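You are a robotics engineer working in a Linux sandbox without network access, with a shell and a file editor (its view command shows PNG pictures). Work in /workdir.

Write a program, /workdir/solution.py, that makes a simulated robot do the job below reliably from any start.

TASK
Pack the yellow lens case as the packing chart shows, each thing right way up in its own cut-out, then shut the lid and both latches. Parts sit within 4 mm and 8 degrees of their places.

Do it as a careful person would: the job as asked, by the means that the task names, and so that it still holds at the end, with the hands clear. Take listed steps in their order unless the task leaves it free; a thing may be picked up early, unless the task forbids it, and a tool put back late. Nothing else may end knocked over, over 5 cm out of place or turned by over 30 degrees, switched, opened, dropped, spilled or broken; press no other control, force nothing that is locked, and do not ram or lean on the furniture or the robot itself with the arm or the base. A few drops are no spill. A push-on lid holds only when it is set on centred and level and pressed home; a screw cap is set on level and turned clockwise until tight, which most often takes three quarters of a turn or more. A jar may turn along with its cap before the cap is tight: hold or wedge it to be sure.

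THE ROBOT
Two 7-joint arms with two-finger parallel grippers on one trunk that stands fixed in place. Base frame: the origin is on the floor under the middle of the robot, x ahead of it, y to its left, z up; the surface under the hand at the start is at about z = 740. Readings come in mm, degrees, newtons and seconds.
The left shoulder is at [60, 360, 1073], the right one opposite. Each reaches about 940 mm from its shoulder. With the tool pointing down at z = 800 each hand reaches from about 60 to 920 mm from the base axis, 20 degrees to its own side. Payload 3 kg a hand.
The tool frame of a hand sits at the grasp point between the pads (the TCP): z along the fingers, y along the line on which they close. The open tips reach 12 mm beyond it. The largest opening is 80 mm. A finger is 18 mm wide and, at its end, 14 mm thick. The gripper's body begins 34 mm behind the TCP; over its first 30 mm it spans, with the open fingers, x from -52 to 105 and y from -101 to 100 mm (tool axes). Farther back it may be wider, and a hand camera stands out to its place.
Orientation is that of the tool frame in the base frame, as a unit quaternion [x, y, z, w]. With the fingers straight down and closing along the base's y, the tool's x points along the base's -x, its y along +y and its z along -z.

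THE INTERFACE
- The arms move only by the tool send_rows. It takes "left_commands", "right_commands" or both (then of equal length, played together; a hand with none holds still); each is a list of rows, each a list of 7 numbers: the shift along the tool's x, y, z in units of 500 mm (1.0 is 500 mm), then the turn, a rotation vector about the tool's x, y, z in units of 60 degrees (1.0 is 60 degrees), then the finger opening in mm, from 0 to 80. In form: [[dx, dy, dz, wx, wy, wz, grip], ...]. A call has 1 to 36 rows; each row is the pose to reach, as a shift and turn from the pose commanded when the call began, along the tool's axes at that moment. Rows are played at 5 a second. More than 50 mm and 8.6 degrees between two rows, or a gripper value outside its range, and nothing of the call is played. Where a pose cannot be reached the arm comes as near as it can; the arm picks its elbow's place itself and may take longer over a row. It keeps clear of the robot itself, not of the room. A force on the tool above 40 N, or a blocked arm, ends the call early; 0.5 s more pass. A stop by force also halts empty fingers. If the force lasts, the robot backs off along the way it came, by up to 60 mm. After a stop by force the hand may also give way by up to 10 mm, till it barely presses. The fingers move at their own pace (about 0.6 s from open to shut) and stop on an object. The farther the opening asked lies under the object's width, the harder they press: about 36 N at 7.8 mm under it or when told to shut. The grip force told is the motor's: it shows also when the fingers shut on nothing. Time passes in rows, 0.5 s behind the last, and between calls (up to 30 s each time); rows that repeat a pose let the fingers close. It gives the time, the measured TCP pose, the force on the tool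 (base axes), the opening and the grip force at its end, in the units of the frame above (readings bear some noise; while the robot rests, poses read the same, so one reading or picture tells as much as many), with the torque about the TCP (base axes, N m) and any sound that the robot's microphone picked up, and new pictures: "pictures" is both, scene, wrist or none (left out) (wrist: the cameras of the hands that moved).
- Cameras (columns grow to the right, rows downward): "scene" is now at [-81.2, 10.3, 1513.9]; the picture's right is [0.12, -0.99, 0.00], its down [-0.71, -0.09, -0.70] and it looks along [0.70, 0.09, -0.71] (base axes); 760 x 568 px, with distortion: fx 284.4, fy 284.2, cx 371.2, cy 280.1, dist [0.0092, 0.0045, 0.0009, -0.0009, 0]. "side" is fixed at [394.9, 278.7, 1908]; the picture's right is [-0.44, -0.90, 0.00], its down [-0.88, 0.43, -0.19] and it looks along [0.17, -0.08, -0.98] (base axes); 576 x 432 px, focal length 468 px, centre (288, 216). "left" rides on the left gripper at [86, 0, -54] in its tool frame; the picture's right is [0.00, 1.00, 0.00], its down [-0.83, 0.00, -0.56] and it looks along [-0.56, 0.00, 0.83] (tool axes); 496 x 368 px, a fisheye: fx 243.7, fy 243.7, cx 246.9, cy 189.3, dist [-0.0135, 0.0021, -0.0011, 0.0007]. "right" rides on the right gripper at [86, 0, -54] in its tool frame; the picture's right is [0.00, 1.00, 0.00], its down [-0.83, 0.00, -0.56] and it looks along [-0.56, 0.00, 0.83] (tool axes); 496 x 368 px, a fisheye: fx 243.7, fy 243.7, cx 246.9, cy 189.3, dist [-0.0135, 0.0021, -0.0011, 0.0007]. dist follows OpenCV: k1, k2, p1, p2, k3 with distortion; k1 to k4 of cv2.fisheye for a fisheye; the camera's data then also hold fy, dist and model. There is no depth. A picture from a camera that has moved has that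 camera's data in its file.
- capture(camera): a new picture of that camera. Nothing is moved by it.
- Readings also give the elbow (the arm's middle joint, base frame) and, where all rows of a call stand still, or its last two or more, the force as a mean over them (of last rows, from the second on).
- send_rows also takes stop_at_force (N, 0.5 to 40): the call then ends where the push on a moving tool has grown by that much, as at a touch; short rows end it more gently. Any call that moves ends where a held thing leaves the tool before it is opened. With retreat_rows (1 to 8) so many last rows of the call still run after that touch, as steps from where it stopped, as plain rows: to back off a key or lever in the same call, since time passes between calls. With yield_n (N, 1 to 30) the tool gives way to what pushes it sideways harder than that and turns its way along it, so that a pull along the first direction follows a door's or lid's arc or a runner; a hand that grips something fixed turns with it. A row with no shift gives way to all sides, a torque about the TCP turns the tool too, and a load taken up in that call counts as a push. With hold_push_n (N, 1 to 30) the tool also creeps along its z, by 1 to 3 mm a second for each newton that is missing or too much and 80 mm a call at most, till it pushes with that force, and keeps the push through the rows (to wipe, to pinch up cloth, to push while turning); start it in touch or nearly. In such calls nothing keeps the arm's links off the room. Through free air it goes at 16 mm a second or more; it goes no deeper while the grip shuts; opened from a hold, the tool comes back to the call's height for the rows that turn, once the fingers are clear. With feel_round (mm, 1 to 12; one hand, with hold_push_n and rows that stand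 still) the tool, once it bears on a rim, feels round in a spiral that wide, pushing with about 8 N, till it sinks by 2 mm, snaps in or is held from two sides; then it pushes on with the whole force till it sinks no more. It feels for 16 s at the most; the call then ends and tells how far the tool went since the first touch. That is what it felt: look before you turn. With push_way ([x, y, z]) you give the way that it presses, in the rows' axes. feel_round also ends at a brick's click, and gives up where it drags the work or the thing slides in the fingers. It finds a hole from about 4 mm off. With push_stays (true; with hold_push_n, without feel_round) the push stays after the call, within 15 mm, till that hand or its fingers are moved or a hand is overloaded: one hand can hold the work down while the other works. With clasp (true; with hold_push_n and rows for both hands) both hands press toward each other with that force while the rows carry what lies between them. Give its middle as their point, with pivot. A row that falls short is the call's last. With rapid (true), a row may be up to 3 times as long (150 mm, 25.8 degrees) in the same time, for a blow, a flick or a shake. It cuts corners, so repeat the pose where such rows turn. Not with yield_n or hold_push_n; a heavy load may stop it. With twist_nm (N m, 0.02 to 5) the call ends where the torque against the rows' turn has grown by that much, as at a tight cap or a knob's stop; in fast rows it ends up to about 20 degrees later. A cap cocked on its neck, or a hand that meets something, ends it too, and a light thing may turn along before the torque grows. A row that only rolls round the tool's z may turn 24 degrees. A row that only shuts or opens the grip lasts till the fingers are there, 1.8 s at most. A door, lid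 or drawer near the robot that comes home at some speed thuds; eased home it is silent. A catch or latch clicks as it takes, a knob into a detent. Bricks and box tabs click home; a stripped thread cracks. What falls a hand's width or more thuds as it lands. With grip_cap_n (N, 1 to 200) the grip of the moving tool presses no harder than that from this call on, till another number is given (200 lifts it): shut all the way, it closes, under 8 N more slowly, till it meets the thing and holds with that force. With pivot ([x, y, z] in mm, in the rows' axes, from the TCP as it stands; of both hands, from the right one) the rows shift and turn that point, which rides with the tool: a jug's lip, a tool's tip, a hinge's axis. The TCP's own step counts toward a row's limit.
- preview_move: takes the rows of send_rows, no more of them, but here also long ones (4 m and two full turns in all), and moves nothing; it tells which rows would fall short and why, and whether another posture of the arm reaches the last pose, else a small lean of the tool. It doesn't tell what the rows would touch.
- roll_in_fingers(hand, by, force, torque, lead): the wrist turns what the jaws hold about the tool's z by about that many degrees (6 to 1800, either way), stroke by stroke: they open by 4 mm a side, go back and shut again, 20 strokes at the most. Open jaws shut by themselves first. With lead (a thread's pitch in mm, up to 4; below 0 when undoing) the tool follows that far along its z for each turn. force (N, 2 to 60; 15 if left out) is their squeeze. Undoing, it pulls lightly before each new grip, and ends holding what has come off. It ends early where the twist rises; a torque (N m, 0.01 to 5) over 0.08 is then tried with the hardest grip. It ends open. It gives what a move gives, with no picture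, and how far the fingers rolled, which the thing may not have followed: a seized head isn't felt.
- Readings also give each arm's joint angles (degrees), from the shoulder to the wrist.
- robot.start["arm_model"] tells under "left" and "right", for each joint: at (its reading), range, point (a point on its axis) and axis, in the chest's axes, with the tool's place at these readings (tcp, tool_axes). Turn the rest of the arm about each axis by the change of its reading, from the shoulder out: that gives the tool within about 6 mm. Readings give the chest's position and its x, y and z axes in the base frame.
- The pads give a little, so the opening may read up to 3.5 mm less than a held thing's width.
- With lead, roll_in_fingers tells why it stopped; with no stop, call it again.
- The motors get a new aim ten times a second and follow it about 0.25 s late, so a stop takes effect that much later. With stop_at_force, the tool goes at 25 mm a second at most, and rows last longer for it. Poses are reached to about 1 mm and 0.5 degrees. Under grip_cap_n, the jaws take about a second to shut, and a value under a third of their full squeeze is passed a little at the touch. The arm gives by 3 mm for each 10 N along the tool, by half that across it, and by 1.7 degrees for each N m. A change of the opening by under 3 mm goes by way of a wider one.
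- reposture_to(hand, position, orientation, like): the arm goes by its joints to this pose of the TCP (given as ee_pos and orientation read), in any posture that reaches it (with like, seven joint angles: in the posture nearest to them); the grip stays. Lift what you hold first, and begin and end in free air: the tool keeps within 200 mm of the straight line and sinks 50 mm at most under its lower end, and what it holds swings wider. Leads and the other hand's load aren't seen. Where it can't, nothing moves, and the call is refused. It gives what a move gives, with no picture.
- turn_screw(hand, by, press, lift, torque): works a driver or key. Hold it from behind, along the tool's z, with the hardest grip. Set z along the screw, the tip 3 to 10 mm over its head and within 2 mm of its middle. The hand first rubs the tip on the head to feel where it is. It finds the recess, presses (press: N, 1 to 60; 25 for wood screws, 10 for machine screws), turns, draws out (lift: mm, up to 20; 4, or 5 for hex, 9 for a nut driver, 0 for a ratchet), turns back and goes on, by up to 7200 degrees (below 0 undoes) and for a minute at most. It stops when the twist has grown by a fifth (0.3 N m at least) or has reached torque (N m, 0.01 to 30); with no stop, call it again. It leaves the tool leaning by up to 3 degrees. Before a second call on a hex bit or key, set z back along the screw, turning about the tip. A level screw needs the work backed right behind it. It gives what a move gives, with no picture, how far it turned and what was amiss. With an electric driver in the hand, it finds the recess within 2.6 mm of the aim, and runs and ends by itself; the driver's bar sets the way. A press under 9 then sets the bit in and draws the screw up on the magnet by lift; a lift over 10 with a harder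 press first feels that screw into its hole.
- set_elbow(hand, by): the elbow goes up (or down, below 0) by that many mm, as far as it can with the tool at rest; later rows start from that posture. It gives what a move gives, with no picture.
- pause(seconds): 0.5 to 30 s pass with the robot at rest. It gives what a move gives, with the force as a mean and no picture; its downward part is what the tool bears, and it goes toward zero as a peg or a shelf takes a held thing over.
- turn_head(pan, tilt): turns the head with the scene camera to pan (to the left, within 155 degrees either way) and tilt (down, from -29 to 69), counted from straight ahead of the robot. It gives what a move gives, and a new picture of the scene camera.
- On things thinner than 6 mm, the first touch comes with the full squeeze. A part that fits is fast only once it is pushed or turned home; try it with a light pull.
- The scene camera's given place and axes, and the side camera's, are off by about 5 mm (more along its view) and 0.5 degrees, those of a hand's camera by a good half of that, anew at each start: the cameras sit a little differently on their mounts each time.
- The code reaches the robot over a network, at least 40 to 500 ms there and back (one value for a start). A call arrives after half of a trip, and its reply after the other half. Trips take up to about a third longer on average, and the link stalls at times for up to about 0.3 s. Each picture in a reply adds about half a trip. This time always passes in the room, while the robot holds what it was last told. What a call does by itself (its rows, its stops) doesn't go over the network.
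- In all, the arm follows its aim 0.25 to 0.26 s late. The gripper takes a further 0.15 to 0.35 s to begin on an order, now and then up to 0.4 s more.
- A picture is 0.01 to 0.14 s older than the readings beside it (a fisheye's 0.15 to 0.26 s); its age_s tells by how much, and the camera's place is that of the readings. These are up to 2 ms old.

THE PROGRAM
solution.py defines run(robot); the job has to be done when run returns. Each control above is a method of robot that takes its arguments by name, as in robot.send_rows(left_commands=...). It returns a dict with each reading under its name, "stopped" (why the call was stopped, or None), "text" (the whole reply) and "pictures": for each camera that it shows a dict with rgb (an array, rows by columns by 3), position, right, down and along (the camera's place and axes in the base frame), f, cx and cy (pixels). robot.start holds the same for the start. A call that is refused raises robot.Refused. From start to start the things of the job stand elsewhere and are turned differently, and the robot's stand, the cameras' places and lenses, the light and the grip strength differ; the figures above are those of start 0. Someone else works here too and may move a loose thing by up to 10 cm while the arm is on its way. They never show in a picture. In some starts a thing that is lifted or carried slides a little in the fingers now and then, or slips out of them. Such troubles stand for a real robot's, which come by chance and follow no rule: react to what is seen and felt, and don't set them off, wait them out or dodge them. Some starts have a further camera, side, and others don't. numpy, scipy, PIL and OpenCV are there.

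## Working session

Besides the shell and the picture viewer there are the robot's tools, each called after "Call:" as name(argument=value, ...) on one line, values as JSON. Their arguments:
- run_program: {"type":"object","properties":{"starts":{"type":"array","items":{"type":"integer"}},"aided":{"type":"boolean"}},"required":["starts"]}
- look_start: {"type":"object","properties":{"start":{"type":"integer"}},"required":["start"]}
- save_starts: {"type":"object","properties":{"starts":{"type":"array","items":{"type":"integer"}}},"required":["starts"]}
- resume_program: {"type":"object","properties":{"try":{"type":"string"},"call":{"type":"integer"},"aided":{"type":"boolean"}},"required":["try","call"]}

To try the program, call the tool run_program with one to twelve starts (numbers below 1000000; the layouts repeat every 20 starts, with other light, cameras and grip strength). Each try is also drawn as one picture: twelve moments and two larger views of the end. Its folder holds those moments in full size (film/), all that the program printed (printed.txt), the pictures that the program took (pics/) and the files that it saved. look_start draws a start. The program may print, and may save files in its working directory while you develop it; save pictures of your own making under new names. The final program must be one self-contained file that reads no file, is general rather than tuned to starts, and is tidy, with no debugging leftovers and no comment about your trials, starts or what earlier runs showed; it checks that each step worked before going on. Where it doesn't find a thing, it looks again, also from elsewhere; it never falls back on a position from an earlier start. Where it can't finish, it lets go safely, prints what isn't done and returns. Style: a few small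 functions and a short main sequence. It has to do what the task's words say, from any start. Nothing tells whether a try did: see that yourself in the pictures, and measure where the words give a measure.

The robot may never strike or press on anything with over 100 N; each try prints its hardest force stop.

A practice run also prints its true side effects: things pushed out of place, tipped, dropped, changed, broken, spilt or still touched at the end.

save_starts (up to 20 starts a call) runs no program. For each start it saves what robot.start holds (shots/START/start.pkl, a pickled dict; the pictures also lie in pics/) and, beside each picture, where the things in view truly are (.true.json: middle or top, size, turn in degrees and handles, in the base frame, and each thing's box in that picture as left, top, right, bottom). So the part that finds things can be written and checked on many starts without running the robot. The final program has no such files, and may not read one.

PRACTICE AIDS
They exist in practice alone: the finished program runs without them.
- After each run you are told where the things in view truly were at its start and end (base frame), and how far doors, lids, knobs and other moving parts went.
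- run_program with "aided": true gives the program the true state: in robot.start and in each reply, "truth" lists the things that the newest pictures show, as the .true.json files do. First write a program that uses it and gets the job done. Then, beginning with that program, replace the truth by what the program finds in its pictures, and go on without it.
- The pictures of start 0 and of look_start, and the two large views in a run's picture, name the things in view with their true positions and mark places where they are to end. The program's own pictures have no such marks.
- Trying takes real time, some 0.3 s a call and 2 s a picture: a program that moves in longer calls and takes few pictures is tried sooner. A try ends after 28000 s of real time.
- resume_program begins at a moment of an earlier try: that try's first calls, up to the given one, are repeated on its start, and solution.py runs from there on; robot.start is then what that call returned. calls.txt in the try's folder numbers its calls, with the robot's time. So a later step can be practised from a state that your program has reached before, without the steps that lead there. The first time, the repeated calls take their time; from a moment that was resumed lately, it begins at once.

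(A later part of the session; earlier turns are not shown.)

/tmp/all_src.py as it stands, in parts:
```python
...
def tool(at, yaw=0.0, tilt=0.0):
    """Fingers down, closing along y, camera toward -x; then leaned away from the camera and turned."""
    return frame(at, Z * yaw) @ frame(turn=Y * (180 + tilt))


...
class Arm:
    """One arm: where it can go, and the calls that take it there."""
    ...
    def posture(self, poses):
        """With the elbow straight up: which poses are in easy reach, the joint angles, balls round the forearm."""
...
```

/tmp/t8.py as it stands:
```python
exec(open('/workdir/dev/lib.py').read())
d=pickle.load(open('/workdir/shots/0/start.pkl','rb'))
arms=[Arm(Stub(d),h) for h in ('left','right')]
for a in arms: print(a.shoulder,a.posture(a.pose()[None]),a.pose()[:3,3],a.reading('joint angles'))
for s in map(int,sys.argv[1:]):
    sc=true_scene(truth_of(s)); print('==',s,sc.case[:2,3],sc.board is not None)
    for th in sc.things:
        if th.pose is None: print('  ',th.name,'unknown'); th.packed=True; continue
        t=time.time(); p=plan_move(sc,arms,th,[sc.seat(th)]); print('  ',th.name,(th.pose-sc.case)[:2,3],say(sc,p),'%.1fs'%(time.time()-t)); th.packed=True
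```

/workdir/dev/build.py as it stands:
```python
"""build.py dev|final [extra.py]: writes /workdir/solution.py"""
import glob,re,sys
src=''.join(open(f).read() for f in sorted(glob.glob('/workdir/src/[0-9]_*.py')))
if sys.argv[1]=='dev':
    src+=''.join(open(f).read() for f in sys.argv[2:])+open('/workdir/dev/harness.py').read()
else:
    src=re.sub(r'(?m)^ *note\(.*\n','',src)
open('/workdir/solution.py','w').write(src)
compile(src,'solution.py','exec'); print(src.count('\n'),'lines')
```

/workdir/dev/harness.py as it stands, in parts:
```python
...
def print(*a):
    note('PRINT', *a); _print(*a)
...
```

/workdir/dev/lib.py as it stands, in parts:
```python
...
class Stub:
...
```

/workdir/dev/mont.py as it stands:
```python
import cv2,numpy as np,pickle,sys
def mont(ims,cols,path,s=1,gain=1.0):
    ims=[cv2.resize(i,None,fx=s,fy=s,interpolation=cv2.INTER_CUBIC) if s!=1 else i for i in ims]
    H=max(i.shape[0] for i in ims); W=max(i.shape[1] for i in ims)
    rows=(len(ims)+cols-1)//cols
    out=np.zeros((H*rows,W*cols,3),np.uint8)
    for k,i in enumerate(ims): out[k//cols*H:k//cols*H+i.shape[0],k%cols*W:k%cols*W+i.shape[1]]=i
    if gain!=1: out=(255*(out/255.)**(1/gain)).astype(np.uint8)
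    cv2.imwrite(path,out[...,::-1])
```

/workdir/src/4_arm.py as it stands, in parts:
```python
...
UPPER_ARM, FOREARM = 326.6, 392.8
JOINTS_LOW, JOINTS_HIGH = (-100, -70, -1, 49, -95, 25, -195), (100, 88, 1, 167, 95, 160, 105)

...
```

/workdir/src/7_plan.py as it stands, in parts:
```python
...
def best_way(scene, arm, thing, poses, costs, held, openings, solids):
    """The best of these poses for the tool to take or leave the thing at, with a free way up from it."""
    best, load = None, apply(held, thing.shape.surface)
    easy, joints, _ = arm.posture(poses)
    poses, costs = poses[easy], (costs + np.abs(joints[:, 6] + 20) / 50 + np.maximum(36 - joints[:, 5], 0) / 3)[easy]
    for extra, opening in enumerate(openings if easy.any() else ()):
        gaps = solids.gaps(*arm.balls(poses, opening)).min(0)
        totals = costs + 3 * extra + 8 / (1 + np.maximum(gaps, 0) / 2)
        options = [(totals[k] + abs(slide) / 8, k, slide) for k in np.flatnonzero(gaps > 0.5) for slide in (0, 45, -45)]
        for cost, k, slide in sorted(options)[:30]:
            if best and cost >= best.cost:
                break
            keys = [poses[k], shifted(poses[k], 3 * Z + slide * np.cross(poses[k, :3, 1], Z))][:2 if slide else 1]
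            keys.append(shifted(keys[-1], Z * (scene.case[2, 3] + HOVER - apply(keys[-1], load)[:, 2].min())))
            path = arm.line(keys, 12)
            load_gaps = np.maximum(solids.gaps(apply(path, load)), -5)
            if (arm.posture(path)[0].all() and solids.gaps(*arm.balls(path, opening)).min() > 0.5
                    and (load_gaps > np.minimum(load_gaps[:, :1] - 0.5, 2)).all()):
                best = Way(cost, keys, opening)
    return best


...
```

```bash
cd /workdir; time python3 /tmp/t8.py 0 1 6 14 17
```

```text
[  59.76  359.92 1072.9 ] (array([ True]), array([[  9.21,  -7.02,   0.  , 137.68,  -0.  ,  49.35,   9.21]]), array([[[ 442.84,  297.79, 1208.9 ],
        [ 429.23,  213.89, 1208.9 ],
        [ 370.92,  233.47, 1261.02],
        [ 308.32,  274.02, 1319.65],
        [ 240.64,  330.59, 1384.8 ]]])) [ 529.7  283.7 1001.9] [5.7, -7.1, 3.6, 137.7, 0.6, 49.3, 8.8]
[  60.04 -360.08 1072.9 ] (array([ True]), array([[ 10.66,   6.91,   0.  , 105.42,  -0.  ,  67.67,  10.66]]), array([[[ 557.62, -266.38, 1307.  ],
        [ 541.89, -182.85, 1307.  ],
        [ 471.02, -206.37, 1337.39],
        [ 394.75, -251.26, 1371.59],
        [ 312.18, -312.6 , 1409.58]]])) [ 644.1 -250.1 1100. ] [5.8, 6.9, 5.1, 105.5, -0.7, 67.6, 11.1]
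== 0 [662.4  98.2] False
   air blower [  55.6 -313.2] right w42 pick[y35 t0 o64 n2 c0] place[y29 t0 o48 n2 c9 z81] 0.2s
   fisheye lens [ 53.6 217.8] left w45 pick[y-24 t0 o67 n2 c1] place[y-14 t0 o51 n2 c3 z82] 0.2s
   portrait lens [159.6 197.8] left w50 pick[y-64 t-9 o72 n2 c2] place[y29 t-9 o56 n2 c5 z86] 0.2s
   wide lens [ 101.6 -226.2] right w56 pick[y77 t-20 o78 n2 c2] place[y29 t-20 o62 n2 c3 z83] 0.1s
   lens brush [ 63.6 421.8] left w16 pick[y-56 t0 o38 n2 c2] place[y-90 t0 o22 n2 c9 z80] 0.3s
   card holder [  65.6 -423.2] right w14 pick[y22 t0 o36 n2 c1] place[y90 t0 o20 n2 c3 z79] 0.0s
   filter wallet [175.6 363.8] left w18 pick[y36 t0 o40 n2 c1] place[y-90 t0 o24 n2 c2 z80] 0.1s
   battery [-123.4  322.8] left w20 pick[y-52 t19 o42 n2 c1] place[y0 t19 o26 n2 c3 z80] 0.1s
   battery [ -44.4 -195.2] right w20 pick[y107 t0 o42 n2 c5] place[y0 t0 o26 n2 c3 z80] 0.3s
   flash unit [-132.4 -229.2] right w34 pick[y174 t-9 o56 n2 c3] place[y90 t-9 o40 n2 c2 z84] 0.2s
== 1 [562.4 -51.8] True
   air blower [ -10.4 -318.2] right w42 pick[y29 t44 o64 n2 c3] place[y150 t44 o48 n2 c11 z81] 0.2s
   fisheye lens [-61.4 225.8] left w45 pick[y-52 t30 o67 n2 c2] place[y-149 t30 o51 n2 c4 z82] 0.3s
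   portrait lens [155.6 288.8] left w50 pick[y-25 t0 o72 n2 c0] place[y0 t0 o56 n2 c5 z86] 0.1s
   wide lens [  29.6 -215.2] right w56 pick[y-65 t19 o78 n2 c2] place[y135 t19 o62 n2 c4 z83] 0.2s
   lens brush [-164.4  139.8] left w16 pick[y-38 t10 o38 n2 c9] place[y-90 t10 o22 n2 c8 z80] 0.3s
   card holder [ -92.4 -295.2] right w14 pick[y76 t30 o36 n2 c1] place[y90 t30 o20 n2 c3 z79] 0.1s
   filter wallet [-129.4  289.8] left w18 pick[y6 t19 o40 n2 c1] place[y-90 t19 o24 n2 c2 z80] 0.1s
   battery [ 14.6 248.8] left w20 pick[y-92 t10 o42 n2 c3] place[y0 t10 o26 n2 c3 z80] 0.2s
   battery [-136.4 -168.2] right w20 pick[y78 t19 o42 n2 c3] place[y0 t19 o26 n2 c3 z80] 0.2s
   flash unit [ 161.6 -224.2] right w34 pick[y63 t0 o56 n2 c2] place[y90 t0 o40 n2 c2 z84] 0.0s
== 6 [562.4  48.2] True
   air blower [  56.6 -402.2] right w42 pick[y27 t0 o64 n2 c4] place[y29 t0 o48 n2 c9 z81] 0.3s
   fisheye lens [-131.4  190.8] left w45 pick[y-83 t30 o67 n2 c2] place[y-149 t30 o51 n2 c4 z82] 0.3s
   portrait lens [ 11.6 317.8] left w50 pick[y-36 t10 o72 n2 c1] place[y0 t10 o56 n2 c6 z86] 0.2s
   wide lens [  79.6 -268.2] right w56 pick[y42 t0 o78 n2 c2] place[y14 t0 o62 n2 c3 z83] 0.1s
   lens brush [-31.4 213.8] left w16 pick[y-56 t19 o38 n2 c4] place[y-90 t19 o22 n2 c9 z84] 0.2s
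   card holder [ -65.4 -363.2] right w14 pick[y52 t19 o36 n2 c4] place[y90 t19 o20 n2 c3 z79] 0.1s
   filter wallet [ 54.6 242.8] left w18 pick[y-44 t10 o40 n2 c1] place[y-90 t10 o24 n2 c2 z80] 0.1s
   battery [175.6 416.8] left w20 pick[y28 t10 o42 n2 c1] place[y0 t10 o26 n2 c3 z80] 0.2s
   battery [ 123.6 -483.2] right w20 pick[y-7 t0 o42 n2 c2] place[y0 t0 o26 n2 c3 z80] 0.2s
   flash unit [ -53.4 -282.2] right w34 pick[y20 t10 o56 n2 c1] place[y90 t10 o40 n2 c2 z84] 0.1s
== 14 [462.4  48.2] True
   air blower [ -33.4 -316.2] right w42 pick[y31 t30 o64 n2 c2] place[y150 t30 o48 n2 c13 z81] 0.2s
   fisheye lens [-116.4  266.8] left w45 pick[y-71 t30 o67 n2 c1] place[y-149 t30 o51 n2 c4 z82] 0.2s
   portrait lens [ 32.6 314.8] left w50 pick[y-12 t10 o72 n2 c2] place[y0 t10 o56 n2 c6 z86] 0.2s
   wide lens [ 151.6 -183.2] right w56 pick[y-38 t44 o78 n2 c4] place[y135 t44 o62 n2 c2 z83] 0.3s
   lens brush [-161.4  431.8] NONE 0.1s
   card holder [ -83.4 -228.2] right w14 pick[y58 t19 o36 n2 c2] place[y90 t19 o20 n2 c3 z79] 0.1s
   filter wallet [-81.4 408.8] left w18 pick[y-9 t19 o40 n2 c2] place[y-90 t19 o24 n2 c2 z80] 0.1s
   battery [ 93.6 365.8] left w20 pick[y80 t19 o42 n2 c4] place[y0 t19 o26 n2 c3 z80] 0.5s
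   battery [  -7.4 -226.2] right w20 pick[y-27 t19 o42 n2 c3] place[y0 t19 o26 n2 c3 z80] 0.3s
   flash unit [  56.6 -319.2] right w34 pick[y66 t19 o56 n2 c1] place[y90 t19 o40 n2 c1 z84] 0.1s
== 17 [462.4  98.2] True
   air blower [ -56.4 -365.2] right w42 pick[y79 t30 o64 n2 c1] place[y150 t30 o48 n2 c12 z81] 0.2s
   fisheye lens [-37.4 188.8] right w45 pick[y80 t0 o67 n2 c1] place[y14 t0 o51 n2 c4 z82] 0.2s
   portrait lens [-10.4 285.8] left w50 pick[y-15 t10 o72 n2 c3] place[y0 t10 o56 n2 c6 z86] 0.2s
   wide lens [ -17.4 -232.2] right w56 pick[y59 t19 o78 n2 c1] place[y135 t19 o62 n2 c3 z83] 0.2s
   lens brush [-101.4  428.8] left w16 pick[y15 t19 o38 n2 c4] place[y-90 t19 o22 n2 c9 z84] 0.3s
   card holder [-170.4 -107.2] right w70 pick[y22 t19 o80 n2 c3] place[y0 t19 o76 n2 c8 z88] 0.4s
   filter wallet [158.6 119.8] NONE 0.4s
   battery [166.6 201.8] NONE 0.4s
   battery [  61.6 -465.2] right w20 pick[y33 t19 o42 n2 c1] place[y0 t19 o26 n2 c3 z80] 0.2s
   flash unit [-115.4 -252.2] right w34 pick[y73 t19 o56 n2 c1] place[y90 t19 o40 n2 c1 z84] 0.1s
real	0m10.483s
user	0m9.786s
sys	0m0.528s
```

```bash
cd /workdir; cat > /tmp/t13.py <<'E'
exec(open('/workdir/dev/lib.py').read())
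d=pickle.load(open('/workdir/shots/0/start.pkl','rb'))
print(d['arm_model']['left'])
arms=[Arm(Stub(d),h) for h in ('left','right')]
a=arms[0]
for z in (770,820,900):
  print('z',z)
  for y in (500,400,300,200,100,0,-100):
    P=np.array([tool((x,y,z)) for x in range(280,860,60)])
    e,j,b=a.posture(P); print(y,' '.join('%3d/%3d'%(q[3],q[5]) for q in j))
E
python3 /tmp/t13.py; cat dev/calls.py; ls runs; ls runs/008_start26 runs/007*
```

```text
{'at': [5.67, -7.06, 3.56, 137.73, 0.58, 49.33, 8.85], 'range': [[-164.0, 164.0], [-99.0, 99.0], [-164.0, 164.0], [6.0, 174.0], [-164.0, 164.0], [-33.0, 179.0], [-209.0, 119.0]], 'point': [[60.0, 360.0, 0.0], [60.0, 360.0, 0.0], [21.4, 363.8, 313.6], [102.2, 350.7, 323.7], [442.9, 296.9, 136.0], [442.9, 296.9, 136.0], [529.9, 283.4, 28.9]], 'axis': [[0.0, 0.0, -1.0], [0.0987, 0.9951, 0.0], [0.1222, -0.0121, -0.9924], [0.1599, 0.9871, 0.0076], [-0.7493, 0.1163, 0.6519], [0.1534, 0.9882, 0.0], [0.0002, 0.0, 1.0]], 'slides': [False, False, False, False, False, False, False], 'tcp': [529.9, 283.4, -71.1], 'tool_axes': [[-1.0, -0.0004, 0.0002], [-0.0004, 1.0, 0.0], [-0.0002, 0.0, -1.0]]}
z 770
500 147/ 11 137/ 16 159/  4 149/ 10 138/ 15 127/ 21 115/ 28 100/ 35  83/ 43  58/ 55
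400 153/  7 143/ 13 163/  1 153/  7 142/ 13 131/ 20 118/ 26 104/ 33  87/ 41  64/ 52
300 152/  8 142/ 14 162/  2 152/  8 142/ 14 130/ 20 118/ 26 104/ 33  87/ 41  64/ 52
200 145/ 12 135/ 17 157/  5 148/ 10 137/ 16 126/ 22 113/ 28  99/ 35  82/ 44  56/ 56
100 163/  1 156/  5 148/ 10 139/ 15 129/ 20 118/ 26 105/ 32  90/ 40  71/ 49  26/ 70
0 149/  9 143/ 13 136/ 17 127/ 21 117/ 26 106/ 32  93/ 38  76/ 47  49/ 59  26/ 70
-100 133/ 18 127/ 21 120/ 25 112/ 29 102/ 34  89/ 40  74/ 48  48/ 60  26/ 70  26/ 71
z 820
500 179/  7 170/ 10 161/ 13 151/ 17 140/ 22 129/ 27 116/ 33 102/ 39  85/ 47  61/ 58
400 186/  6 176/  8 165/ 11 155/ 16 144/ 20 132/ 25 120/ 31 106/ 37  89/ 45  67/ 55
300 185/  6 175/  8 165/ 12 154/ 16 143/ 20 132/ 25 119/ 31 105/ 38  89/ 45  66/ 55
200 177/  8 169/ 10 159/ 14 150/ 18 139/ 22 128/ 27 115/ 33 101/ 40  84/ 47  59/ 59
100 166/ 11 158/ 14 150/ 18 141/ 21 131/ 26 120/ 31 107/ 37  92/ 44  73/ 52  36/ 69
0 151/ 17 145/ 20 137/ 23 129/ 27 119/ 31 108/ 36  94/ 42  78/ 50  52/ 62  26/ 74
-100 135/ 24 129/ 27 122/ 30 113/ 34 103/ 38  91/ 44  76/ 51  52/ 62  26/ 74  26/ 74
z 900
500 180/ 33 171/ 30 161/ 29 151/ 31 140/ 33 129/ 37 116/ 41 102/ 47  85/ 54  61/ 64
400 186/ 39 176/ 31 166/ 29 155/ 30 144/ 32 132/ 36 120/ 40 106/ 46  89/ 52  67/ 62
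300 186/ 38 175/ 31 165/ 29 155/ 30 144/ 32 132/ 36 119/ 40 105/ 46  89/ 52  67/ 62
200 178/ 32 169/ 30 160/ 29 150/ 31 139/ 34 128/ 37 115/ 42 101/ 47  84/ 55  59/ 65
100 166/ 29 159/ 30 150/ 31 141/ 33 131/ 36 120/ 40 107/ 45  92/ 51  73/ 59  37/ 75
0 152/ 31 145/ 32 138/ 34 129/ 37 119/ 40 108/ 45  95/ 50  78/ 57  53/ 68  26/ 80
-100 135/ 35 129/ 37 122/ 39 113/ 43 103/ 46  91/ 51  76/ 58  52/ 68  26/ 80  26/ 80
import pickle,sys,numpy as np
from scipy.spatial.transform import Rotation as R
np.set_printoptions(precision=1,suppress=True,linewidth=200)
L=pickle.load(open(sys.argv[1]+'/log.pkl','rb')); a=int(sys.argv[2]); b=int(sys.argv[3])
for i,(n,kw,r) in enumerate(L):
    if a<=i<=b:
        h='left' if 'left_commands' in kw else 'right'
        if n=='send_rows':
            m=R.from_quat(r[h+'_orientation']).as_matrix()
            print(i,'%.0fs'%r['clock'],h,len(kw[h+'_commands']),'rows',{k:v for k,v in kw.items() if 'comm' not in k} or '',r[h+'_ee_pos'],'yaw %.0f tilt %.0f'%(np.degrees(np.arctan2(-m[0,1],m[1,1])),np.degrees(np.arctan2(m[2,0],-m[2,2]))),'F',r[h+'_ft_force'],'w',r[h+'_grip_width'],*(['q',np.array(r[h+'_joint angles']),'E',r[h+'_elbow']] if len(sys.argv)>4 else []),(r['stopped'] or '')[:70])
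        else: print(i,n,kw)
002_start12
003_start6
004_start6
005_start6
006_start6
007_start21
007_start26
008_start26
runs/007_start21:
calls.txt
film
film.png
log.pkl
notes.txt
pics
printed.txt
solution.py

runs/007_start26:
calls.txt
film
film.png
log.pkl
notes.txt
pics
printed.txt
solution.py

runs/008_start26:
calls.txt
film
film.png
log.pkl
notes.txt
pics
printed.txt
solution.py
```

```bash
cd /workdir; cat runs/008_start26/notes.txt | head -50; python3 dev/calls.py runs/008_start26 0 60 q | cut -c1-260; tail -60 runs/008_start26/solution.py | head -30
```

```text
#2 4s go 0 0 [380.6, -401.0, 1089.3] [  2.8 -43.   -9.  154.1  -6.4  68.5  -1.5] [-95.3, -381.5, 1358.8] twist [-7.1] wrist [ 292.7 -389.1 1297. ]
#3 8s go 0 0 [501.3, -18.5, 1000.4] [ 19.5   6.5  18.6 121.7  -2.6  52.1  39.6] [159.0, -295.7, 1377.7] twist [37.7] wrist [ 430.4  -73.8 1207. ]
#4 9s go -20 0 [500.1, -19.9, 1000.6] [ 20.5   6.2  17.5 122.1  -2.4  52.   59.4] [154.4, -297.0, 1377.8] twist [57.7] wrist [ 430.4  -73.8 1207. ]
#5 11s go -40 0 [500.3, -19.4, 999.8] [ 21.5   6.3  16.5 122.1  -2.4  51.9  79.3] [157.5, -297.5, 1375.5] twist [77.7] wrist [ 430.4  -73.8 1207. ]
#6 12s go -55 0 [500.2, -19.2, 999.8] [ 22.3   6.2  15.7 122.1  -2.4  51.9  94.6] [153.5, -295.4, 1379.3] twist [92.7] wrist [ 430.4  -73.8 1207. ]
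#7 13s go -70 0 [499.5, -19.9, 999.0] [ 23.1   6.2  14.9 122.3  -2.3  51.7 109.4] [152.6, -295.0, 1378.3] twist [107.7] wrist [ 430.4  -73.8 1207. ]
#8 16s go 0 0 [379.7, -401.0, 1090.7] [ 13.3 -44.8 -18.2 153.7 -13.1  70.1   4.4] [-94.2, -423.0, 1350.2] twist [-7.1] wrist [ 292.7 -389.1 1297. ]
#9 17s set_elbow100 [380.1, -400.8, 1090.3] [  4.5 -43.2 -10.5 153.9  -7.5  69.   -0.5] [-91.4, -387.3, 1358.9] twist [-7.1] wrist [ 292.7 -389.1 1297. ]
#10 20s go 0 0 [501.7, -22.2, 999.7] [ 21.4   6.3  16.3 122.   -2.2  52.1  38.9] [155.0, -297.1, 1375.3] twist [37.7] wrist [ 430.4  -73.8 1207. ]
#11 22s go 60 0 [501.1, -20.0, 999.2] [ 18.4   6.5  19.5 122.   -2.7  51.8 -20.5] [155.0, -300.1, 1376.7] twist [-22.3] wrist [ 430.4  -73.8 1207. ]
#12 24s go 120 0 [499.7, -19.7, 1000.2] [ 15.3   6.4  22.9 122.1  -3.1  52.  -80.3] [157.8, -299.3, 1381.3] twist [-82.3] wrist [ 430.4  -73.8 1207. ]
#13 26s go 180 0 [499.8, -19.9, 1000.2] [  12.     6.6   26.3  122.1   -3.8   52.  -140. ] [162.3, -300.5, 1378.1] twist [-142.3] wrist [ 430.4  -73.8 1207. ]
#14 28s go 215 0 [500.8, -19.8, 998.9] [  10.     6.9   28.3  122.1   -4.2   51.8 -174.5] [160.2, -299.6, 1380.1] twist [-177.3] wrist [ 430.4  -73.8 1207. ]
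#15 34s go 0 0 [381.0, -399.7, 1089.9] [-32.1 -45.7  21.6 153.6  16.7  70.7 -22.1] [-71.0, -240.5, 1350.0] twist [-7.1] wrist [ 292.7 -389.1 1297. ]
#16 35s set_elbow100 [381.3, -399.9, 1090.3] [-26.1 -44.2  16.5 153.7  12.5  69.6 -18.5] [-77.4, -269.6, 1354.6] twist [-7.1] wrist [ 292.7 -389.1 1297. ]
#17 38s go -80 0 [499.5, -20.2, 998.6] [-69.  -24.8 102.  120.9  29.   57.3  97.4] [84.2, -192.9, 1354.4] twist [117.7] wrist [ 430.4  -73.8 1207. ]
#18 41s go 0 0 [459.4, -201.3, 1050.7] [-23.7 -26.1  42.8 141.6  20.4  59.6   5. ] [6.3, -275.5, 1384.4] twist [21.8] wrist [ 378.3 -232.7 1257. ]
#19 42s set_elbow100 [460.2, -201.3, 1050.0] [  7.9 -19.4  13.2 142.1   5.2  56.8  17.5] [28.2, -345.2, 1398.9] twist [21.8] wrist [ 378.3 -232.7 1257. ]
#20 43s reposture_to [460.0, -201.0, 1050.1] [ 18.  -19.    3.5 142.2   1.3  56.6  20.5] [35.5, -364.9, 1397.4] twist [21.8] wrist [ 378.3 -232.7 1257. ]
#21 47s go 90 45 [519.8, -331.0, 949.5] [ 19.    5.1  -1.1 134.4 -46.9  66.9 -42.4] [165.3, -327.7, 1380.4] twist [-42.3] wrist [ 460.8 -229.6 1142.4]
#22 51s go 0 0 [520.4, -330.7, 950.1] [  9.9  -4.   -6.3 143.1  -0.7  41.1   4.4] [120.4, -360.4, 1392.1] twist [3.7] wrist [ 432.2 -335.7 1157. ]
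#23 55s go -80 45 [519.0, -330.9, 949.5] [  0.8   5.7 -11.6 133.5  46.4  68.8  40.7] [172.7, -374.1, 1380.2] twist [41.4] wrist [ 480.  -438.3 1143.1]
#24 59s go 0 0 [520.7, -330.5, 949.4] [  9.   -3.9  -5.4 143.1  -0.4  40.9   4. ] [120.6, -358.6, 1396.0] twist [3.7] wrist [ 432.2 -335.7 1157. ]
#25 67s go 180 45 [520.7, -330.1, 949.7] [-68.9 -23.9  84.  147.5 140.4  11.   66.1] [91.9, -216.9, 1361.7] twist [24.] wrist [ 430.5 -294.2 1153.2]
#26 73s go 0 0 [520.0, -330.8, 949.5] [-54.9  -7.6  58.9 143.1  10.1  41.5  -3.9] [119.3, -320.3, 1394.3] twist [3.7] wrist [ 432.2 -335.7 1157. ]
#27 75s go 0 45 [520.4, -329.5, 950.2] [-42.7  32.8  51.9 106.4 -15.   98.4  18.9] [260.4, -455.7, 1310.8] twist [2.2] wrist [ 604.2 -333.4 1158.6]
#29 85s go 0 -30 [520.1, -329.3, 949.7] [ -74.    98.9  105.6  134.9  -90.7  116.5 -208.9] [221.5, -642.3, 1045.8] twist [-215.2] wrist [ 478.8 -380.7 1165.2]
#30 92s go 0 0 [473.1, -264.7, 1079.9] [-114.8   47.7  125.6  148.7  -27.7   50.6   30.9] [36.1, -570.1, 1320.3] twist [-8.1] wrist [ 354.7 -321.5 1262.5]
#31 92s {'stopped': None, 'text': 'right hand would fall short: row 1, 2 (row 1: the arm is stretched; short by 214.0 mm and 0.0 degrees; no clear posture reaches the last pose from here)', 'right hand would fall short': 'row 1, 2 (row 1: the arm is stretched; short by 214.0 mm and 0.0 degrees; no clear posture reaches the last pose from here)', 'truth': [{'name': 'wide lens', 'centre': [642.0, -220.0, 770.0], 'size': [56.0, 56.0, 60.0], 'yaw': -17.0, 'tilt': 0, 'foot_top_z': [740.0, 800.0]}, {'name': 'portrait lens', 'centre': [574.0, 366.0, 778.0], 'size': [50.0, 50.0, 76.0], 'yaw': -156.0, 'tilt': 0, 'foot_top_z': [740.0, 816.0]}, {'name': 'fisheye lens', 'centre': [431.0, 239.0, 765.0], 'size': [45.0, 45.0, 50.0], 'yaw': 82.0, 'tilt':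 0, 'foot_top_z': [740.0, 790.0]}, {'name': 'air blower', 'centre': [619.0, -355.0, 783.0], 'size': [42.0, 42.0, 86.0], 'yaw': 177.0, 'tilt': 0, 'foot_top_z': [740.0, 826.0]}, {'name': 'flash unit', 'centre': [509.0, -234.0, 777.0], 'size': [56.0, 34.0, 74.0], 'yaw': 20.0, 'tilt': 0, 'foot_top_z': [740.0, 814.0]}, {'name': 'orange battery', 'centre': [686.0, -435.0, 767.0], 'size': [20.0, 38.0, 54.0], 'yaw': -97.0, 'tilt': 0, 'foot_top_z': [740.0, 794.0]}, {'name': 'orange battery', 'centre': [738.0, 465.0, 767.0], 'size': [20.0, 38.0, 54.0], 'yaw': 119.0, 'tilt': 0, 'foot_top_z': [740.0, 794.0]}, {'name': 'filter wallet', 'centre': [617.0, 291.0, 769.0], 'size': [58.0, 18.0, 58.0], 'yaw': 136.0, 'tilt': 0, 'foot_top_z': [740.0, 798.0]}, {'name': 'card holder', 'centre': [497.0, -315.0, 763.0], 'size': [70.0, 14.0, 46.0], 'yaw': 53.0, 'tilt': 0, 'foot_top_z': [740.0, 786.0]}, {'name': 'lens brush', 'centre': [531.0, 262.0, 751.0], 'size': [96.0, 16.0, 22.0], 'yaw': -56.0, 'tilt': 0, 'foot_top_z': [740.0, 762.0]}, {'name': 'right lens case latch', 'centre': [431.0, -37.0, 776.0], 'handles': [[408.0, -37.0, 784.0]], 'moves': 'turns', 'axis': [0.0, -1.0, 0.0], 'pivot': [461.0, -37.0, 770.0], 'now': 70.0, 'shut_open': [0.0, 70.0]}, {'name': 'left lens case latch', 'centre': [431.0, 133.0, 776.0], 'handles': [[408.0, 133.0, 784.0]], 'moves': 'turns', 'axis': [0.0, -1.0, 0.0], 'pivot': [461.0, 133.0, 770.0], 'now': 70.0, 'shut_open': [0.0, 70.0]}, {'name': 'lens case lid', 'centre': [713.0, 48.0, 898.0], 'handles': [[714.0, 48.0, 1004.0]], 'moves': 'turns', 'axis': [0.0, 1.0, 0.0], 'pivot': [662.0, 48.0, 804.0], 'now': 100.0, 'shut_open': [0.0, 100.0]}, {'name': 'yellow lens case', 'centre': [557.0, 48.0, 772.0], 'size': [280.0, 202.0, 64.0], 'yaw': -90.0, 'tilt': 0, 'foot_top_z':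 [740.0, 804.0]}], 'pictures': {}}
#32 95s go 0 0 [317.2, -479.8, 900.4] [-158.8   45.1  118.1  172.2  -55.6   49.2   11.9] [-99.1, -499.7, 1321.1] twist [-24.8] wrist [ 240.1 -443.1 1107. ]
#33 96s go 0 0 [315.4, -466.0, 900.6] [-159.3   45.1  120.7  173.7  -54.6   48.7   13.5] [-95.0, -495.9, 1328.6] twist [-22.2] wrist [ 234.3 -432.1 1107.6]
#34 97s go 0 0 [315.4, -466.3, 900.6] [-159.3   45.2  120.6  173.7  -54.6   48.7   13.4] [-95.0, -495.9, 1328.6] twist [-22.3] wrist [ 234.3 -432.3 1107.6]
#35 101s go 0 0 [861.9, -398.8, 902.6] [-17.6  72.2  43.4  36.6 -41.4  80.3   6.7] [377.6, -401.1, 1113.3] twist [-2.9] wrist [ 772.1 -395.6 1107. ]
#36 102s go 0 0 [865.2, -400.4, 902.6] [-11.8  77.   39.6  23.7 -38.5  84.4   3.3] [384.0, -377.3, 1081.5] twist [-2.8] wrist [ 787.1 -395.7 1107. ]
#37 107s go 0 0 [367.8, -397.9, 1090.2] [-131.7   64.6  136.7  152.7  -38.3   85.3   29.9] [-70.1, -592.0, 1263.6] twist [-7.1] wrist [ 292.7 -389.1 1297. ]
#37 107s cpu 0.21
0 start {}
1 2s left 7 rows  [449.9, 398.1, 1102.3] yaw -0 tilt 0 F [0.2, -0.3, 0.1] w 80.3 q [  0.7 -29.1  -5.6 142.8  -3.   66.2  -3. ] E [-19.5, 369.6, 1387.7] 
2 4s right 8 rows  [380.6, -401.0, 1089.3] yaw 0 tilt -0 F [-0.1, 0.5, 1.1] w 79.9 q [  2.8 -43.   -9.  154.1  -6.4  68.5  -1.5] E [-95.3, -381.5, 1358.8] 
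3 8s right 12 rows  [501.3, -18.5, 1000.4] yaw -0 tilt 0 F [0.9, -0.1, -0.3] w 79.9 q [ 19.5   6.5  18.6 121.7  -2.6  52.1  39.6] E [159.0, -295.7, 1377.7] 
4 9s right 3 rows  [500.1, -19.9, 1000.6] yaw -20 tilt -0 F [1.1, 0.0, 0.0] w 79.9 q [ 20.5   6.2  17.5 122.1  -2.4  52.   59.4] E [154.4, -297.0, 1377.8] 
5 11s right 3 rows  [500.3, -19.4, 999.8] yaw -40 tilt -0 F [-0.7, -0.2, 0.6] w 79.9 q [ 21.5   6.3  16.5 122.1  -2.4  51.9  79.3] E [157.5, -297.5, 1375.5] 
6 12s right 2 rows  [500.2, -19.2, 999.8] yaw -55 tilt -0 F [0.6, 0.3, 0.2] w 79.9 q [ 22.3   6.2  15.7 122.1  -2.4  51.9  94.6] E [153.5, -295.4, 1379.3] 
7 13s right 2 rows  [499.5, -19.9, 999.0] yaw -70 tilt -0 F [0.4, 0.2, 0.2] w 79.9 q [ 23.1   6.2  14.9 122.3  -2.3  51.7 109.4] E [152.6, -295.0, 1378.3] 
8 16s right 12 rows  [379.7, -401.0, 1090.7] yaw 0 tilt -0 F [-0.2, 0.2, 0.5] w 79.9 q [ 13.3 -44.8 -18.2 153.7 -13.1  70.1   4.4] E [-94.2, -423.0, 1350.2] 
9 set_elbow {'hand': 'right', 'by': 100}
10 20s right 12 rows  [501.7, -22.2, 999.7] yaw 0 tilt 0 F [-0.1, 0.5, 0.5] w 79.9 q [ 21.4   6.3  16.3 122.   -2.2  52.1  38.9] E [155.0, -297.1, 1375.3] 
11 22s right 8 rows  [501.1, -20.0, 999.2] yaw 60 tilt -0 F [0.3, 0.0, 0.8] w 79.9 q [ 18.4   6.5  19.5 122.   -2.7  51.8 -20.5] E [155.0, -300.1, 1376.7] 
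12 24s right 8 rows  [499.7, -19.7, 1000.2] yaw 120 tilt 0 F [-0.1, 0.5, 0.4] w 79.9 q [ 15.3   6.4  22.9 122.1  -3.1  52.  -80.3] E [157.8, -299.3, 1381.3] 
13 26s right 8 rows  [499.8, -19.9, 1000.2] yaw -180 tilt 0 F [1.0, 0.6, 0.7] w 79.9 q [  12.     6.6   26.3  122.1   -3.8   52.  -140. ] E [162.3, -300.5, 1378.1] 
14 28s right 5 rows  [500.8, -19.8, 998.9] yaw -145 tilt 0 F [0.1, -0.4, 0.2] w 79.9 q [  10.     6.9   28.3  122.1   -4.2   51.8 -174.5] E [160.2, -299.6, 1380.1] 
15 34s right 27 rows  [381.0, -399.7, 1089.9] yaw -0 tilt -0 F [-0.2, -0.4, 1.5] w 79.9 q [-32.1 -45.7  21.6 153.6  16.7  70.7 -22.1] E [-71.0, -240.5, 1350.0] 
16 set_elbow {'hand': 'right', 'by': 100}
17 38s right 12 rows  [499.5, -20.2, 998.6] yaw -80 tilt -0 F [-0.1, 0.0, 0.0] w 79.9 q [-69.  -24.8 102.  120.9  29.   57.3  97.4] E [84.2, -192.9, 1354.4] 
18 41s right 10 rows  [459.4, -201.3, 1050.7] yaw 0 tilt -0 F [-0.5, 0.4, -0.5] w 79.9 q [-23.7 -26.1  42.8 141.6  20.4  59.6   5. ] E [6.3, -275.5, 1384.4] 
19 set_elbow {'hand': 'right', 'by': 100}
20 reposture_to {'hand': 'right', 'position': [460.2, -201.3, 1050.0], 'orientation': [-0.001, 1.0, 0.0, 0.001], 'like': [21.1, -19.4, 0, 142.1, 5.2, 56.8, 17.5]}
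21 47s right 17 rows  [519.8, -331.0, 949.5] yaw 90 tilt 45 F [-0.6, 0.3, -0.2] w 79.9 q [ 19.    5.1  -1.1 134.4 -46.9  66.9 -42.4] E [165.3, -327.7, 1380.4] 
22 51s right 17 rows  [520.4, -330.7, 950.1] yaw -0 tilt 0 F [-0.1, 0.0, 0.0] w 79.9 q [  9.9  -4.   -6.3 143.1  -0.7  41.1   4.4] E [120.4, -360.4, 1392.1] 
23 55s right 16 rows  [519.0, -330.9, 949.5] yaw -80 tilt 45 F [0.2, 0.3, -0.3] w 79.9 q [  0.8   5.7 -11.6 133.5  46.4  68.8  40.7] E [172.7, -374.1, 1380.2] 
24 59s right 16 rows  [520.7, -330.5, 949.4] yaw -0 tilt 0 F [0.1, 0.6, -1.2] w 79.9 q [  9.   -3.9  -5.4 143.1  -0.4  40.9   4. ] E [120.6, -358.6, 1396.0] 
25 67s right 29 rows  [520.7, -330.1, 949.7] yaw -180 tilt 45 F [0.8, -0.1, 0.5] w 79.9 q [-68.9 -23.9  84.  147.5 140.4  11.   66.1] E [91.9, -216.9, 1361.7] 
26 73s right 29 rows  [520.0, -330.8, 949.5] yaw 0 tilt 0 F [0.9, -0.4, -0.2] w 79.9 q [-54.9  -7.6  58.9 143.1  10.1  41.5  -3.9] E [119.3, -320.3, 1394.3] 
27 75s right 6 rows  [520.4, -329.5, 950.2] yaw 0 tilt 45 F [-1.0, 0.2, 1.6] w 79.9 q [-42.7  32.8  51.9 106.4 -15.   98.4  18.9] E [260.4, -455.7, 1310.8] 
28 83s right 36 rows  [519.6, -330.2, 950.7] yaw -124 tilt -4 F [0.3, -0.5, 0.3] w 79.9 q [ -85.7   54.6   96.   136.2  -60.7   72.9 -188.8] E [161.0, -608.4, 1262.2] 
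29 85s right 19 rows  [520.1, -329.3, 949.7] yaw -93 tilt -10 F [-0.1, 0.4, 0.1] w 79.9 q [ -74.    98.9  105.6  134.9  -90.7  116.5 -208.9] E [221.5, -642.3, 1045.8] 
30 92s right 36 rows  [473.1, -264.7, 1079.9] yaw 3 tilt -10 F [-0.1, 0.0, 0.8] w 79.9 q [-114.8   47.7  125.6  148.7  -27.7   50.6   30.9] E [36.1, -570.1, 1320.3] 
31 preview_move {'right_commands': [[-1.2, 0, 0, 0, 0, 0, 80], [-1.5, 0, 0, 0, 0, 0, 80]]}
32 95s right 10 rows  [317.2, -479.8, 900.4] yaw 0 tilt -0 F [0.5, -0.4, -0.5] w 79.9 q [-158.8   45.1  118.1  172.2  -55.6   49.2   11.9] E [-99.1, -499.7, 1321.1] 
33 96s right 3 rows  [315.4, -466.0, 900.6] yaw 0 tilt 0 F [0.3, 0.9, 0.6] w 79.9 q [-159.3   45.1  120.7  173.7  -54.6   48.7   13.5] E [-95.0, -495.9, 1328.6] 
34 97s right 3 rows  [315.4, -466.3, 900.6] yaw 0 tilt 0 F [0.3, -1.0, 0.0] w 79.9 q [-159.3   45.2  120.6  173.7  -54.6   48.7   13.4] E [-95.0, -495.9, 1328.6] 
35 101s right 16 rows  [861.9, -398.8, 902.6] yaw 0 tilt -0 F [0.2, 2.0, 0.2] w 79.9 q [-17.6  72.2  43.4  36.6 -41.4  80.3   6.7] E [377.6, -401.1, 1113.3] 
36 102s right 1 rows  [865.2, -400.4, 902.6] yaw -0 tilt -0 F [0.2, 0.2, 0.1] w 79.9 q [-11.8  77.   39.6  23.7 -38.5  84.4   3.3] E [384.0, -377.3, 1081.5] 
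37 107s right 16 rows  [367.8, -397.9, 1090.2] yaw 0 tilt -0 F [0.5, 0.8, -0.4] w 79.9 q [-131.7   64.6  136.7  152.7  -38.3   85.3   29.9] E [-70.1, -592.0, 1263.6] 
    rest = (380, -400, 1090)
    go(rest, 0, 0); go((500, -20, 1000), 0, 0)
    for yaw in (-20, -40, -55, -70): go((500, -20, 1000), yaw, 0)
    go(rest, 0, 0); call('set_elbow', by=100); go((500, -20, 1000), 0, 0)
    for yaw in (60, 120, 180, 215): go((500, -20, 1000), yaw, 0)
    go(rest, 0, 0); call('set_elbow', by=100)
    go((500, -20, 1000), -80, 0); go((460, -200, 1050), 0, 0); call('set_elbow', by=100)
    j = list(arm.reading('joint angles')); j[0] += j[2]; j[2] = 0
    call('reposture_to', position=arm.reading('ee_pos'), orientation=arm.reading('orientation'), like=j); arm.aim = arm.pose()
    for yaw, tilt in ((90, 45), (0, 0), (-80, 45), (0, 0), (180, 45), (0, 0), (0, 45), (0, -30)):
        go((520, -330, 950), yaw, tilt)
    go(rest, 0, 0)
    r = robot.preview_move(right_commands=[[-1.2, 0, 0, 0, 0, 0, 80], [-1.5, 0, 0, 0, 0, 0, 80]]); note(r)
    for at, yaw, tilt in (((320, -480, 900), 0, 0), ((300, -380, 900), 0, 0), ((280, -380, 900), 0, 0), ((860, -400, 900), 0, 0), ((875, -400, 900), 0, 0)):
        go(at, yaw, tilt)
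    go(rest, 0, 0)


# ---- development harness
import pickle, traceback, time as _time
np.set_printoptions(precision=1, suppress=True, linewidth=170)
_LOG, _NOTES, _CLOCK = [], [], [0, 0.0]
def _fmt(a):
    if isinstance(a, (float, np.floating)): return '%.2f' % a
    if isinstance(a, Plan):
        f = lambda w: 'y%d t%d o%d n%d c%.0f' % (yaw_of(w.keys[0]), np.degrees(np.arctan2(w.keys[0][2, 0], -w.keys[0][2, 2])), w.opening, len(w.keys), w.cost)
        return '%s w%d pick[%s] place[%s]' % (a.arm.side, a.width, f(a.pick), f(a.place))
    return str(a)
def note(*a):
    _NOTES.append('#%d %.0fs ' % tuple(_CLOCK) + ' '.join(map(_fmt, a)))
```

```bash
cd /workdir; python3 - <<'E'
import re
p='src/4_arm.py'; s=open(p).read()
s=s.replace("(-100, -70, -1, 49, -95, 25, -195)","(-100, -70, -1, 49, -95, 10, -195)")
open(p,'w').write(s)
p='src/7_plan.py'; s=open(p).read()
s=s.replace("np.maximum(36 - joints[:, 5], 0) / 3)","np.abs(joints[:, 4]) / 30 + np.maximum(22 - joints[:, 5], 0) / 4)")
open(p,'w').write(s)
E
time python3 /tmp/t8.py $(seq 0 19) > /tmp/t8.out; grep -c NONE /tmp/t8.out; grep -E "==|NONE|t(44|45|59|60|30) " /tmp/t8.out | cut -c1-130
```

```text
9
== 0 [662.4  98.2] False
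== 1 [562.4 -51.8] True
== 2 [512.4 -51.8] True
   wide lens [ 235.6 -112.2] right w56 pick[y-48 t30 o78 n2 c4] place[y135 t30 o62 n2 c4 z83] 0.2s
== 3 [512.4  98.2] True
   wide lens [ 169.6 -125.2] NONE 0.2s
== 4 [512.4 -51.8] True
== 5 [562.4  98.2] False
   wide lens [ 225.6 -135.2] right w56 pick[y-84 t44 o78 n2 c6] place[y150 t44 o62 n2 c5 z83] 0.1s
   battery [167.6 143.8] NONE 0.3s
== 6 [562.4  48.2] True
== 7 [662.4  -1.8] False
== 8 [612.4  -1.8] True
   card holder [ 289.6 -255.2] NONE 0.1s
== 9 [662.4  48.2] False
   lens brush [-63.4 238.8] left w16 pick[y6 t44 o38 n2 c8] place[y-90 t44 o22 n2 c10 z84] 0.2s
== 10 [662.4  98.2] False
== 11 [562.4 -51.8] True
== 12 [462.4  98.2] True
== 13 [612.4  48.2] False
   wide lens [ 162.6 -113.2] NONE 0.1s
== 14 [462.4  48.2] True
   fisheye lens [-116.4  266.8] left w45 pick[y-10 t30 o67 n2 c2] place[y-149 t30 o51 n2 c5 z82] 0.5s
   wide lens [ 151.6 -183.2] right w56 pick[y-38 t44 o78 n2 c6] place[y135 t44 o62 n2 c4 z83] 0.3s
== 15 [612.4 -51.8] False
   wide lens [ 179.6 -147.2] NONE 0.1s
== 16 [512.4  48.2] False
== 17 [462.4  98.2] True
   filter wallet [158.6 119.8] NONE 0.4s
== 18 [562.4 148.2] False
   filter wallet [187.6 165.8] NONE 0.3s
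== 19 [612.4  48.2] True
   lens brush [159.6 100.8] NONE 0.2s
   card holder [ 161.6 -143.2] NONE 0.3s
real	0m38.491s
user	0m37.029s
sys	0m1.534s
```

```bash
cd /workdir; python3 dev/build.py dev; rm -rf runs/007_start21/pics runs/007_start26/pics; df -h /workdir | tail -1
```

```text
1283 lines
/dev/vda        252G  1.6G   80G   2% /
```

Call:
run_program(starts=[26,21], aided=true)

```text
start 26: the program ran to its end; ended at 590 s after 330 calls; force stops 0; side effects: none; picture: runs/009_start26/film.png
truly, at the start (base frame, mm): wide lens middle [642.0, -220.0, 770.0], turned -17.0 degrees; portrait lens middle [574.0, 366.0, 778.0], turned -156.0 degrees; fisheye lens middle [431.0, 239.0, 765.0], turned 82.0 degrees; air blower middle [619.0, -355.0, 783.0], turned 177.0 degrees; flash unit middle [509.0, -234.0, 777.0], turned 20.0 degrees; orange battery middle [686.0, -435.0, 767.0], turned -97.0 degrees; orange battery middle [738.0, 465.0, 767.0], turned 119.0 degrees; filter wallet middle [617.0, 291.0, 769.0], turned 136.0 degrees; card holder middle [497.0, -315.0, 763.0], turned 53.0 degrees; lens brush middle [531.0, 262.0, 751.0], turned -56.0 degrees; lens case lid middle [713.0, 48.0, 898.0], turned to 100.0 degrees (shut 0.0, open 100.0); left lens case latch middle [431.0, 133.0, 776.0], turned to 70.0 degrees (shut 0.0, open 70.0); yellow lens case middle [557.0, 48.0, 772.0], turned -90.0 degrees; right lens case latch middle [431.0, -37.0, 776.0], turned to 70.0 degrees (shut 0.0, open 70.0)
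truly, at the end (base frame, mm): wide lens middle [642.0, -220.0, 770.0], turned -17.0 degrees; portrait lens middle [609.0, 67.0, 794.0], turned -124.0 degrees; fisheye lens middle [608.0, -1.0, 801.0], turned -111.0 degrees; air blower middle [609.0, -58.0, 793.0], turned -170.0 degrees; flash unit middle [509.0, -234.0, 777.0], turned 20.0 degrees; orange battery middle [686.0, -435.0, 767.0], turned -97.0 degrees; orange battery middle [738.0, 465.0, 767.0], turned 119.0 degrees; filter wallet middle [617.0, 291.0, 769.0], turned 136.0 degrees; card holder middle [497.0, -315.0, 763.0], turned 53.0 degrees; lens brush middle [531.0, 262.0, 751.0], turned -56.0 degrees; right lens case latch middle [431.0, -37.0, 776.0], turned to 70.0 degrees (shut 0.0, open 70.0); left lens case latch middle [431.0, 133.0, 776.0], turned to 70.0 degrees (shut 0.0, open 70.0)
truly, parts that move: lens case lid turns from 0 (shut) to 100 (open) degrees: 100 at the start, 100 to 100 on the way, 100 at the end; left lens case latch turns from 0 (shut) to 70 (open) degrees: 70 at the start, 70 to 70 on the way, 70 at the end; right lens case latch turns from 0 (shut) to 70 (open) degrees: 70 at the start, 70 to 70 on the way, 70 at the end
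Trying again: not found: portrait lens.
Trying again: not found: portrait lens.
Trying again: not found: portrait lens.
Trying again: not found: portrait lens.
Not done: not found: portrait lens.

start 21: the program ran to its end; ended at 195 s after 68 calls; force stops 0; side effects: none; picture: runs/009_start21/film.png
truly, at the start (base frame, mm): wide lens middle [592.0, -267.0, 770.0], turned -110.0 degrees; portrait lens middle [718.0, 237.0, 778.0], turned 50.0 degrees; fisheye lens middle [501.0, 174.0, 765.0], turned 68.0 degrees; air blower middle [552.0, -370.0, 783.0], turned -106.0 degrees; flash unit middle [724.0, -276.0, 777.0], turned 63.0 degrees; orange battery middle [426.0, -220.0, 767.0], turned -12.0 degrees; orange battery middle [577.0, 197.0, 767.0], turned -2.0 degrees; filter wallet middle [433.0, 238.0, 769.0], turned -173.0 degrees; card holder middle [470.0, -347.0, 763.0], turned 76.0 degrees; lens brush middle [398.0, 88.0, 751.0], turned -38.0 degrees; lens case lid middle [713.0, -52.0, 898.0], turned to 100.0 degrees (shut 0.0, open 100.0); left lens case latch middle [431.0, 33.0, 776.0], turned to 70.0 degrees (shut 0.0, open 70.0); right lens case latch middle [431.0, -137.0, 776.0], turned to 70.0 degrees (shut 0.0, open 70.0); yellow lens case middle [557.0, -52.0, 772.0], turned -90.0 degrees; packing chart middle [917.0, 259.0, 873.0], turned -86.0 degrees
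truly, at the end (base frame, mm): wide lens middle [592.0, -267.0, 770.0], turned -110.0 degrees; portrait lens middle [718.0, 237.0, 778.0], turned 50.0 degrees; fisheye lens middle [501.0, 174.0, 765.0], turned 68.0 degrees; air blower middle [552.0, -370.0, 783.0], turned -106.0 degrees; flash unit middle [724.0, -276.0, 777.0], turned 63.0 degrees; orange battery middle [426.0, -220.0, 767.0], turned -12.0 degrees; orange battery middle [577.0, 197.0, 767.0], turned -2.0 degrees; filter wallet middle [433.0, 238.0, 769.0], turned -173.0 degrees; card holder middle [470.0, -347.0, 763.0], turned 76.0 degrees; lens brush middle [398.0, 88.0, 751.0], turned -38.0 degrees; right lens case latch middle [431.0, -137.0, 776.0], turned to 70.0 degrees (shut 0.0, open 70.0); left lens case latch middle [431.0, 33.0, 776.0], turned to 70.0 degrees (shut 0.0, open 70.0)
truly, parts that move: lens case lid turns from 0 (shut) to 100 (open) degrees: 100 at the start, 100 to 100 on the way, 100 at the end; left lens case latch turns from 0 (shut) to 70 (open) degrees: 70 at the start, 70 to 70 on the way, 70 at the end; right lens case latch turns from 0 (shut) to 70 (open) degrees: 70 at the start, 70 to 70 on the way, 70 at the end
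Not done: not found: card holder.
```

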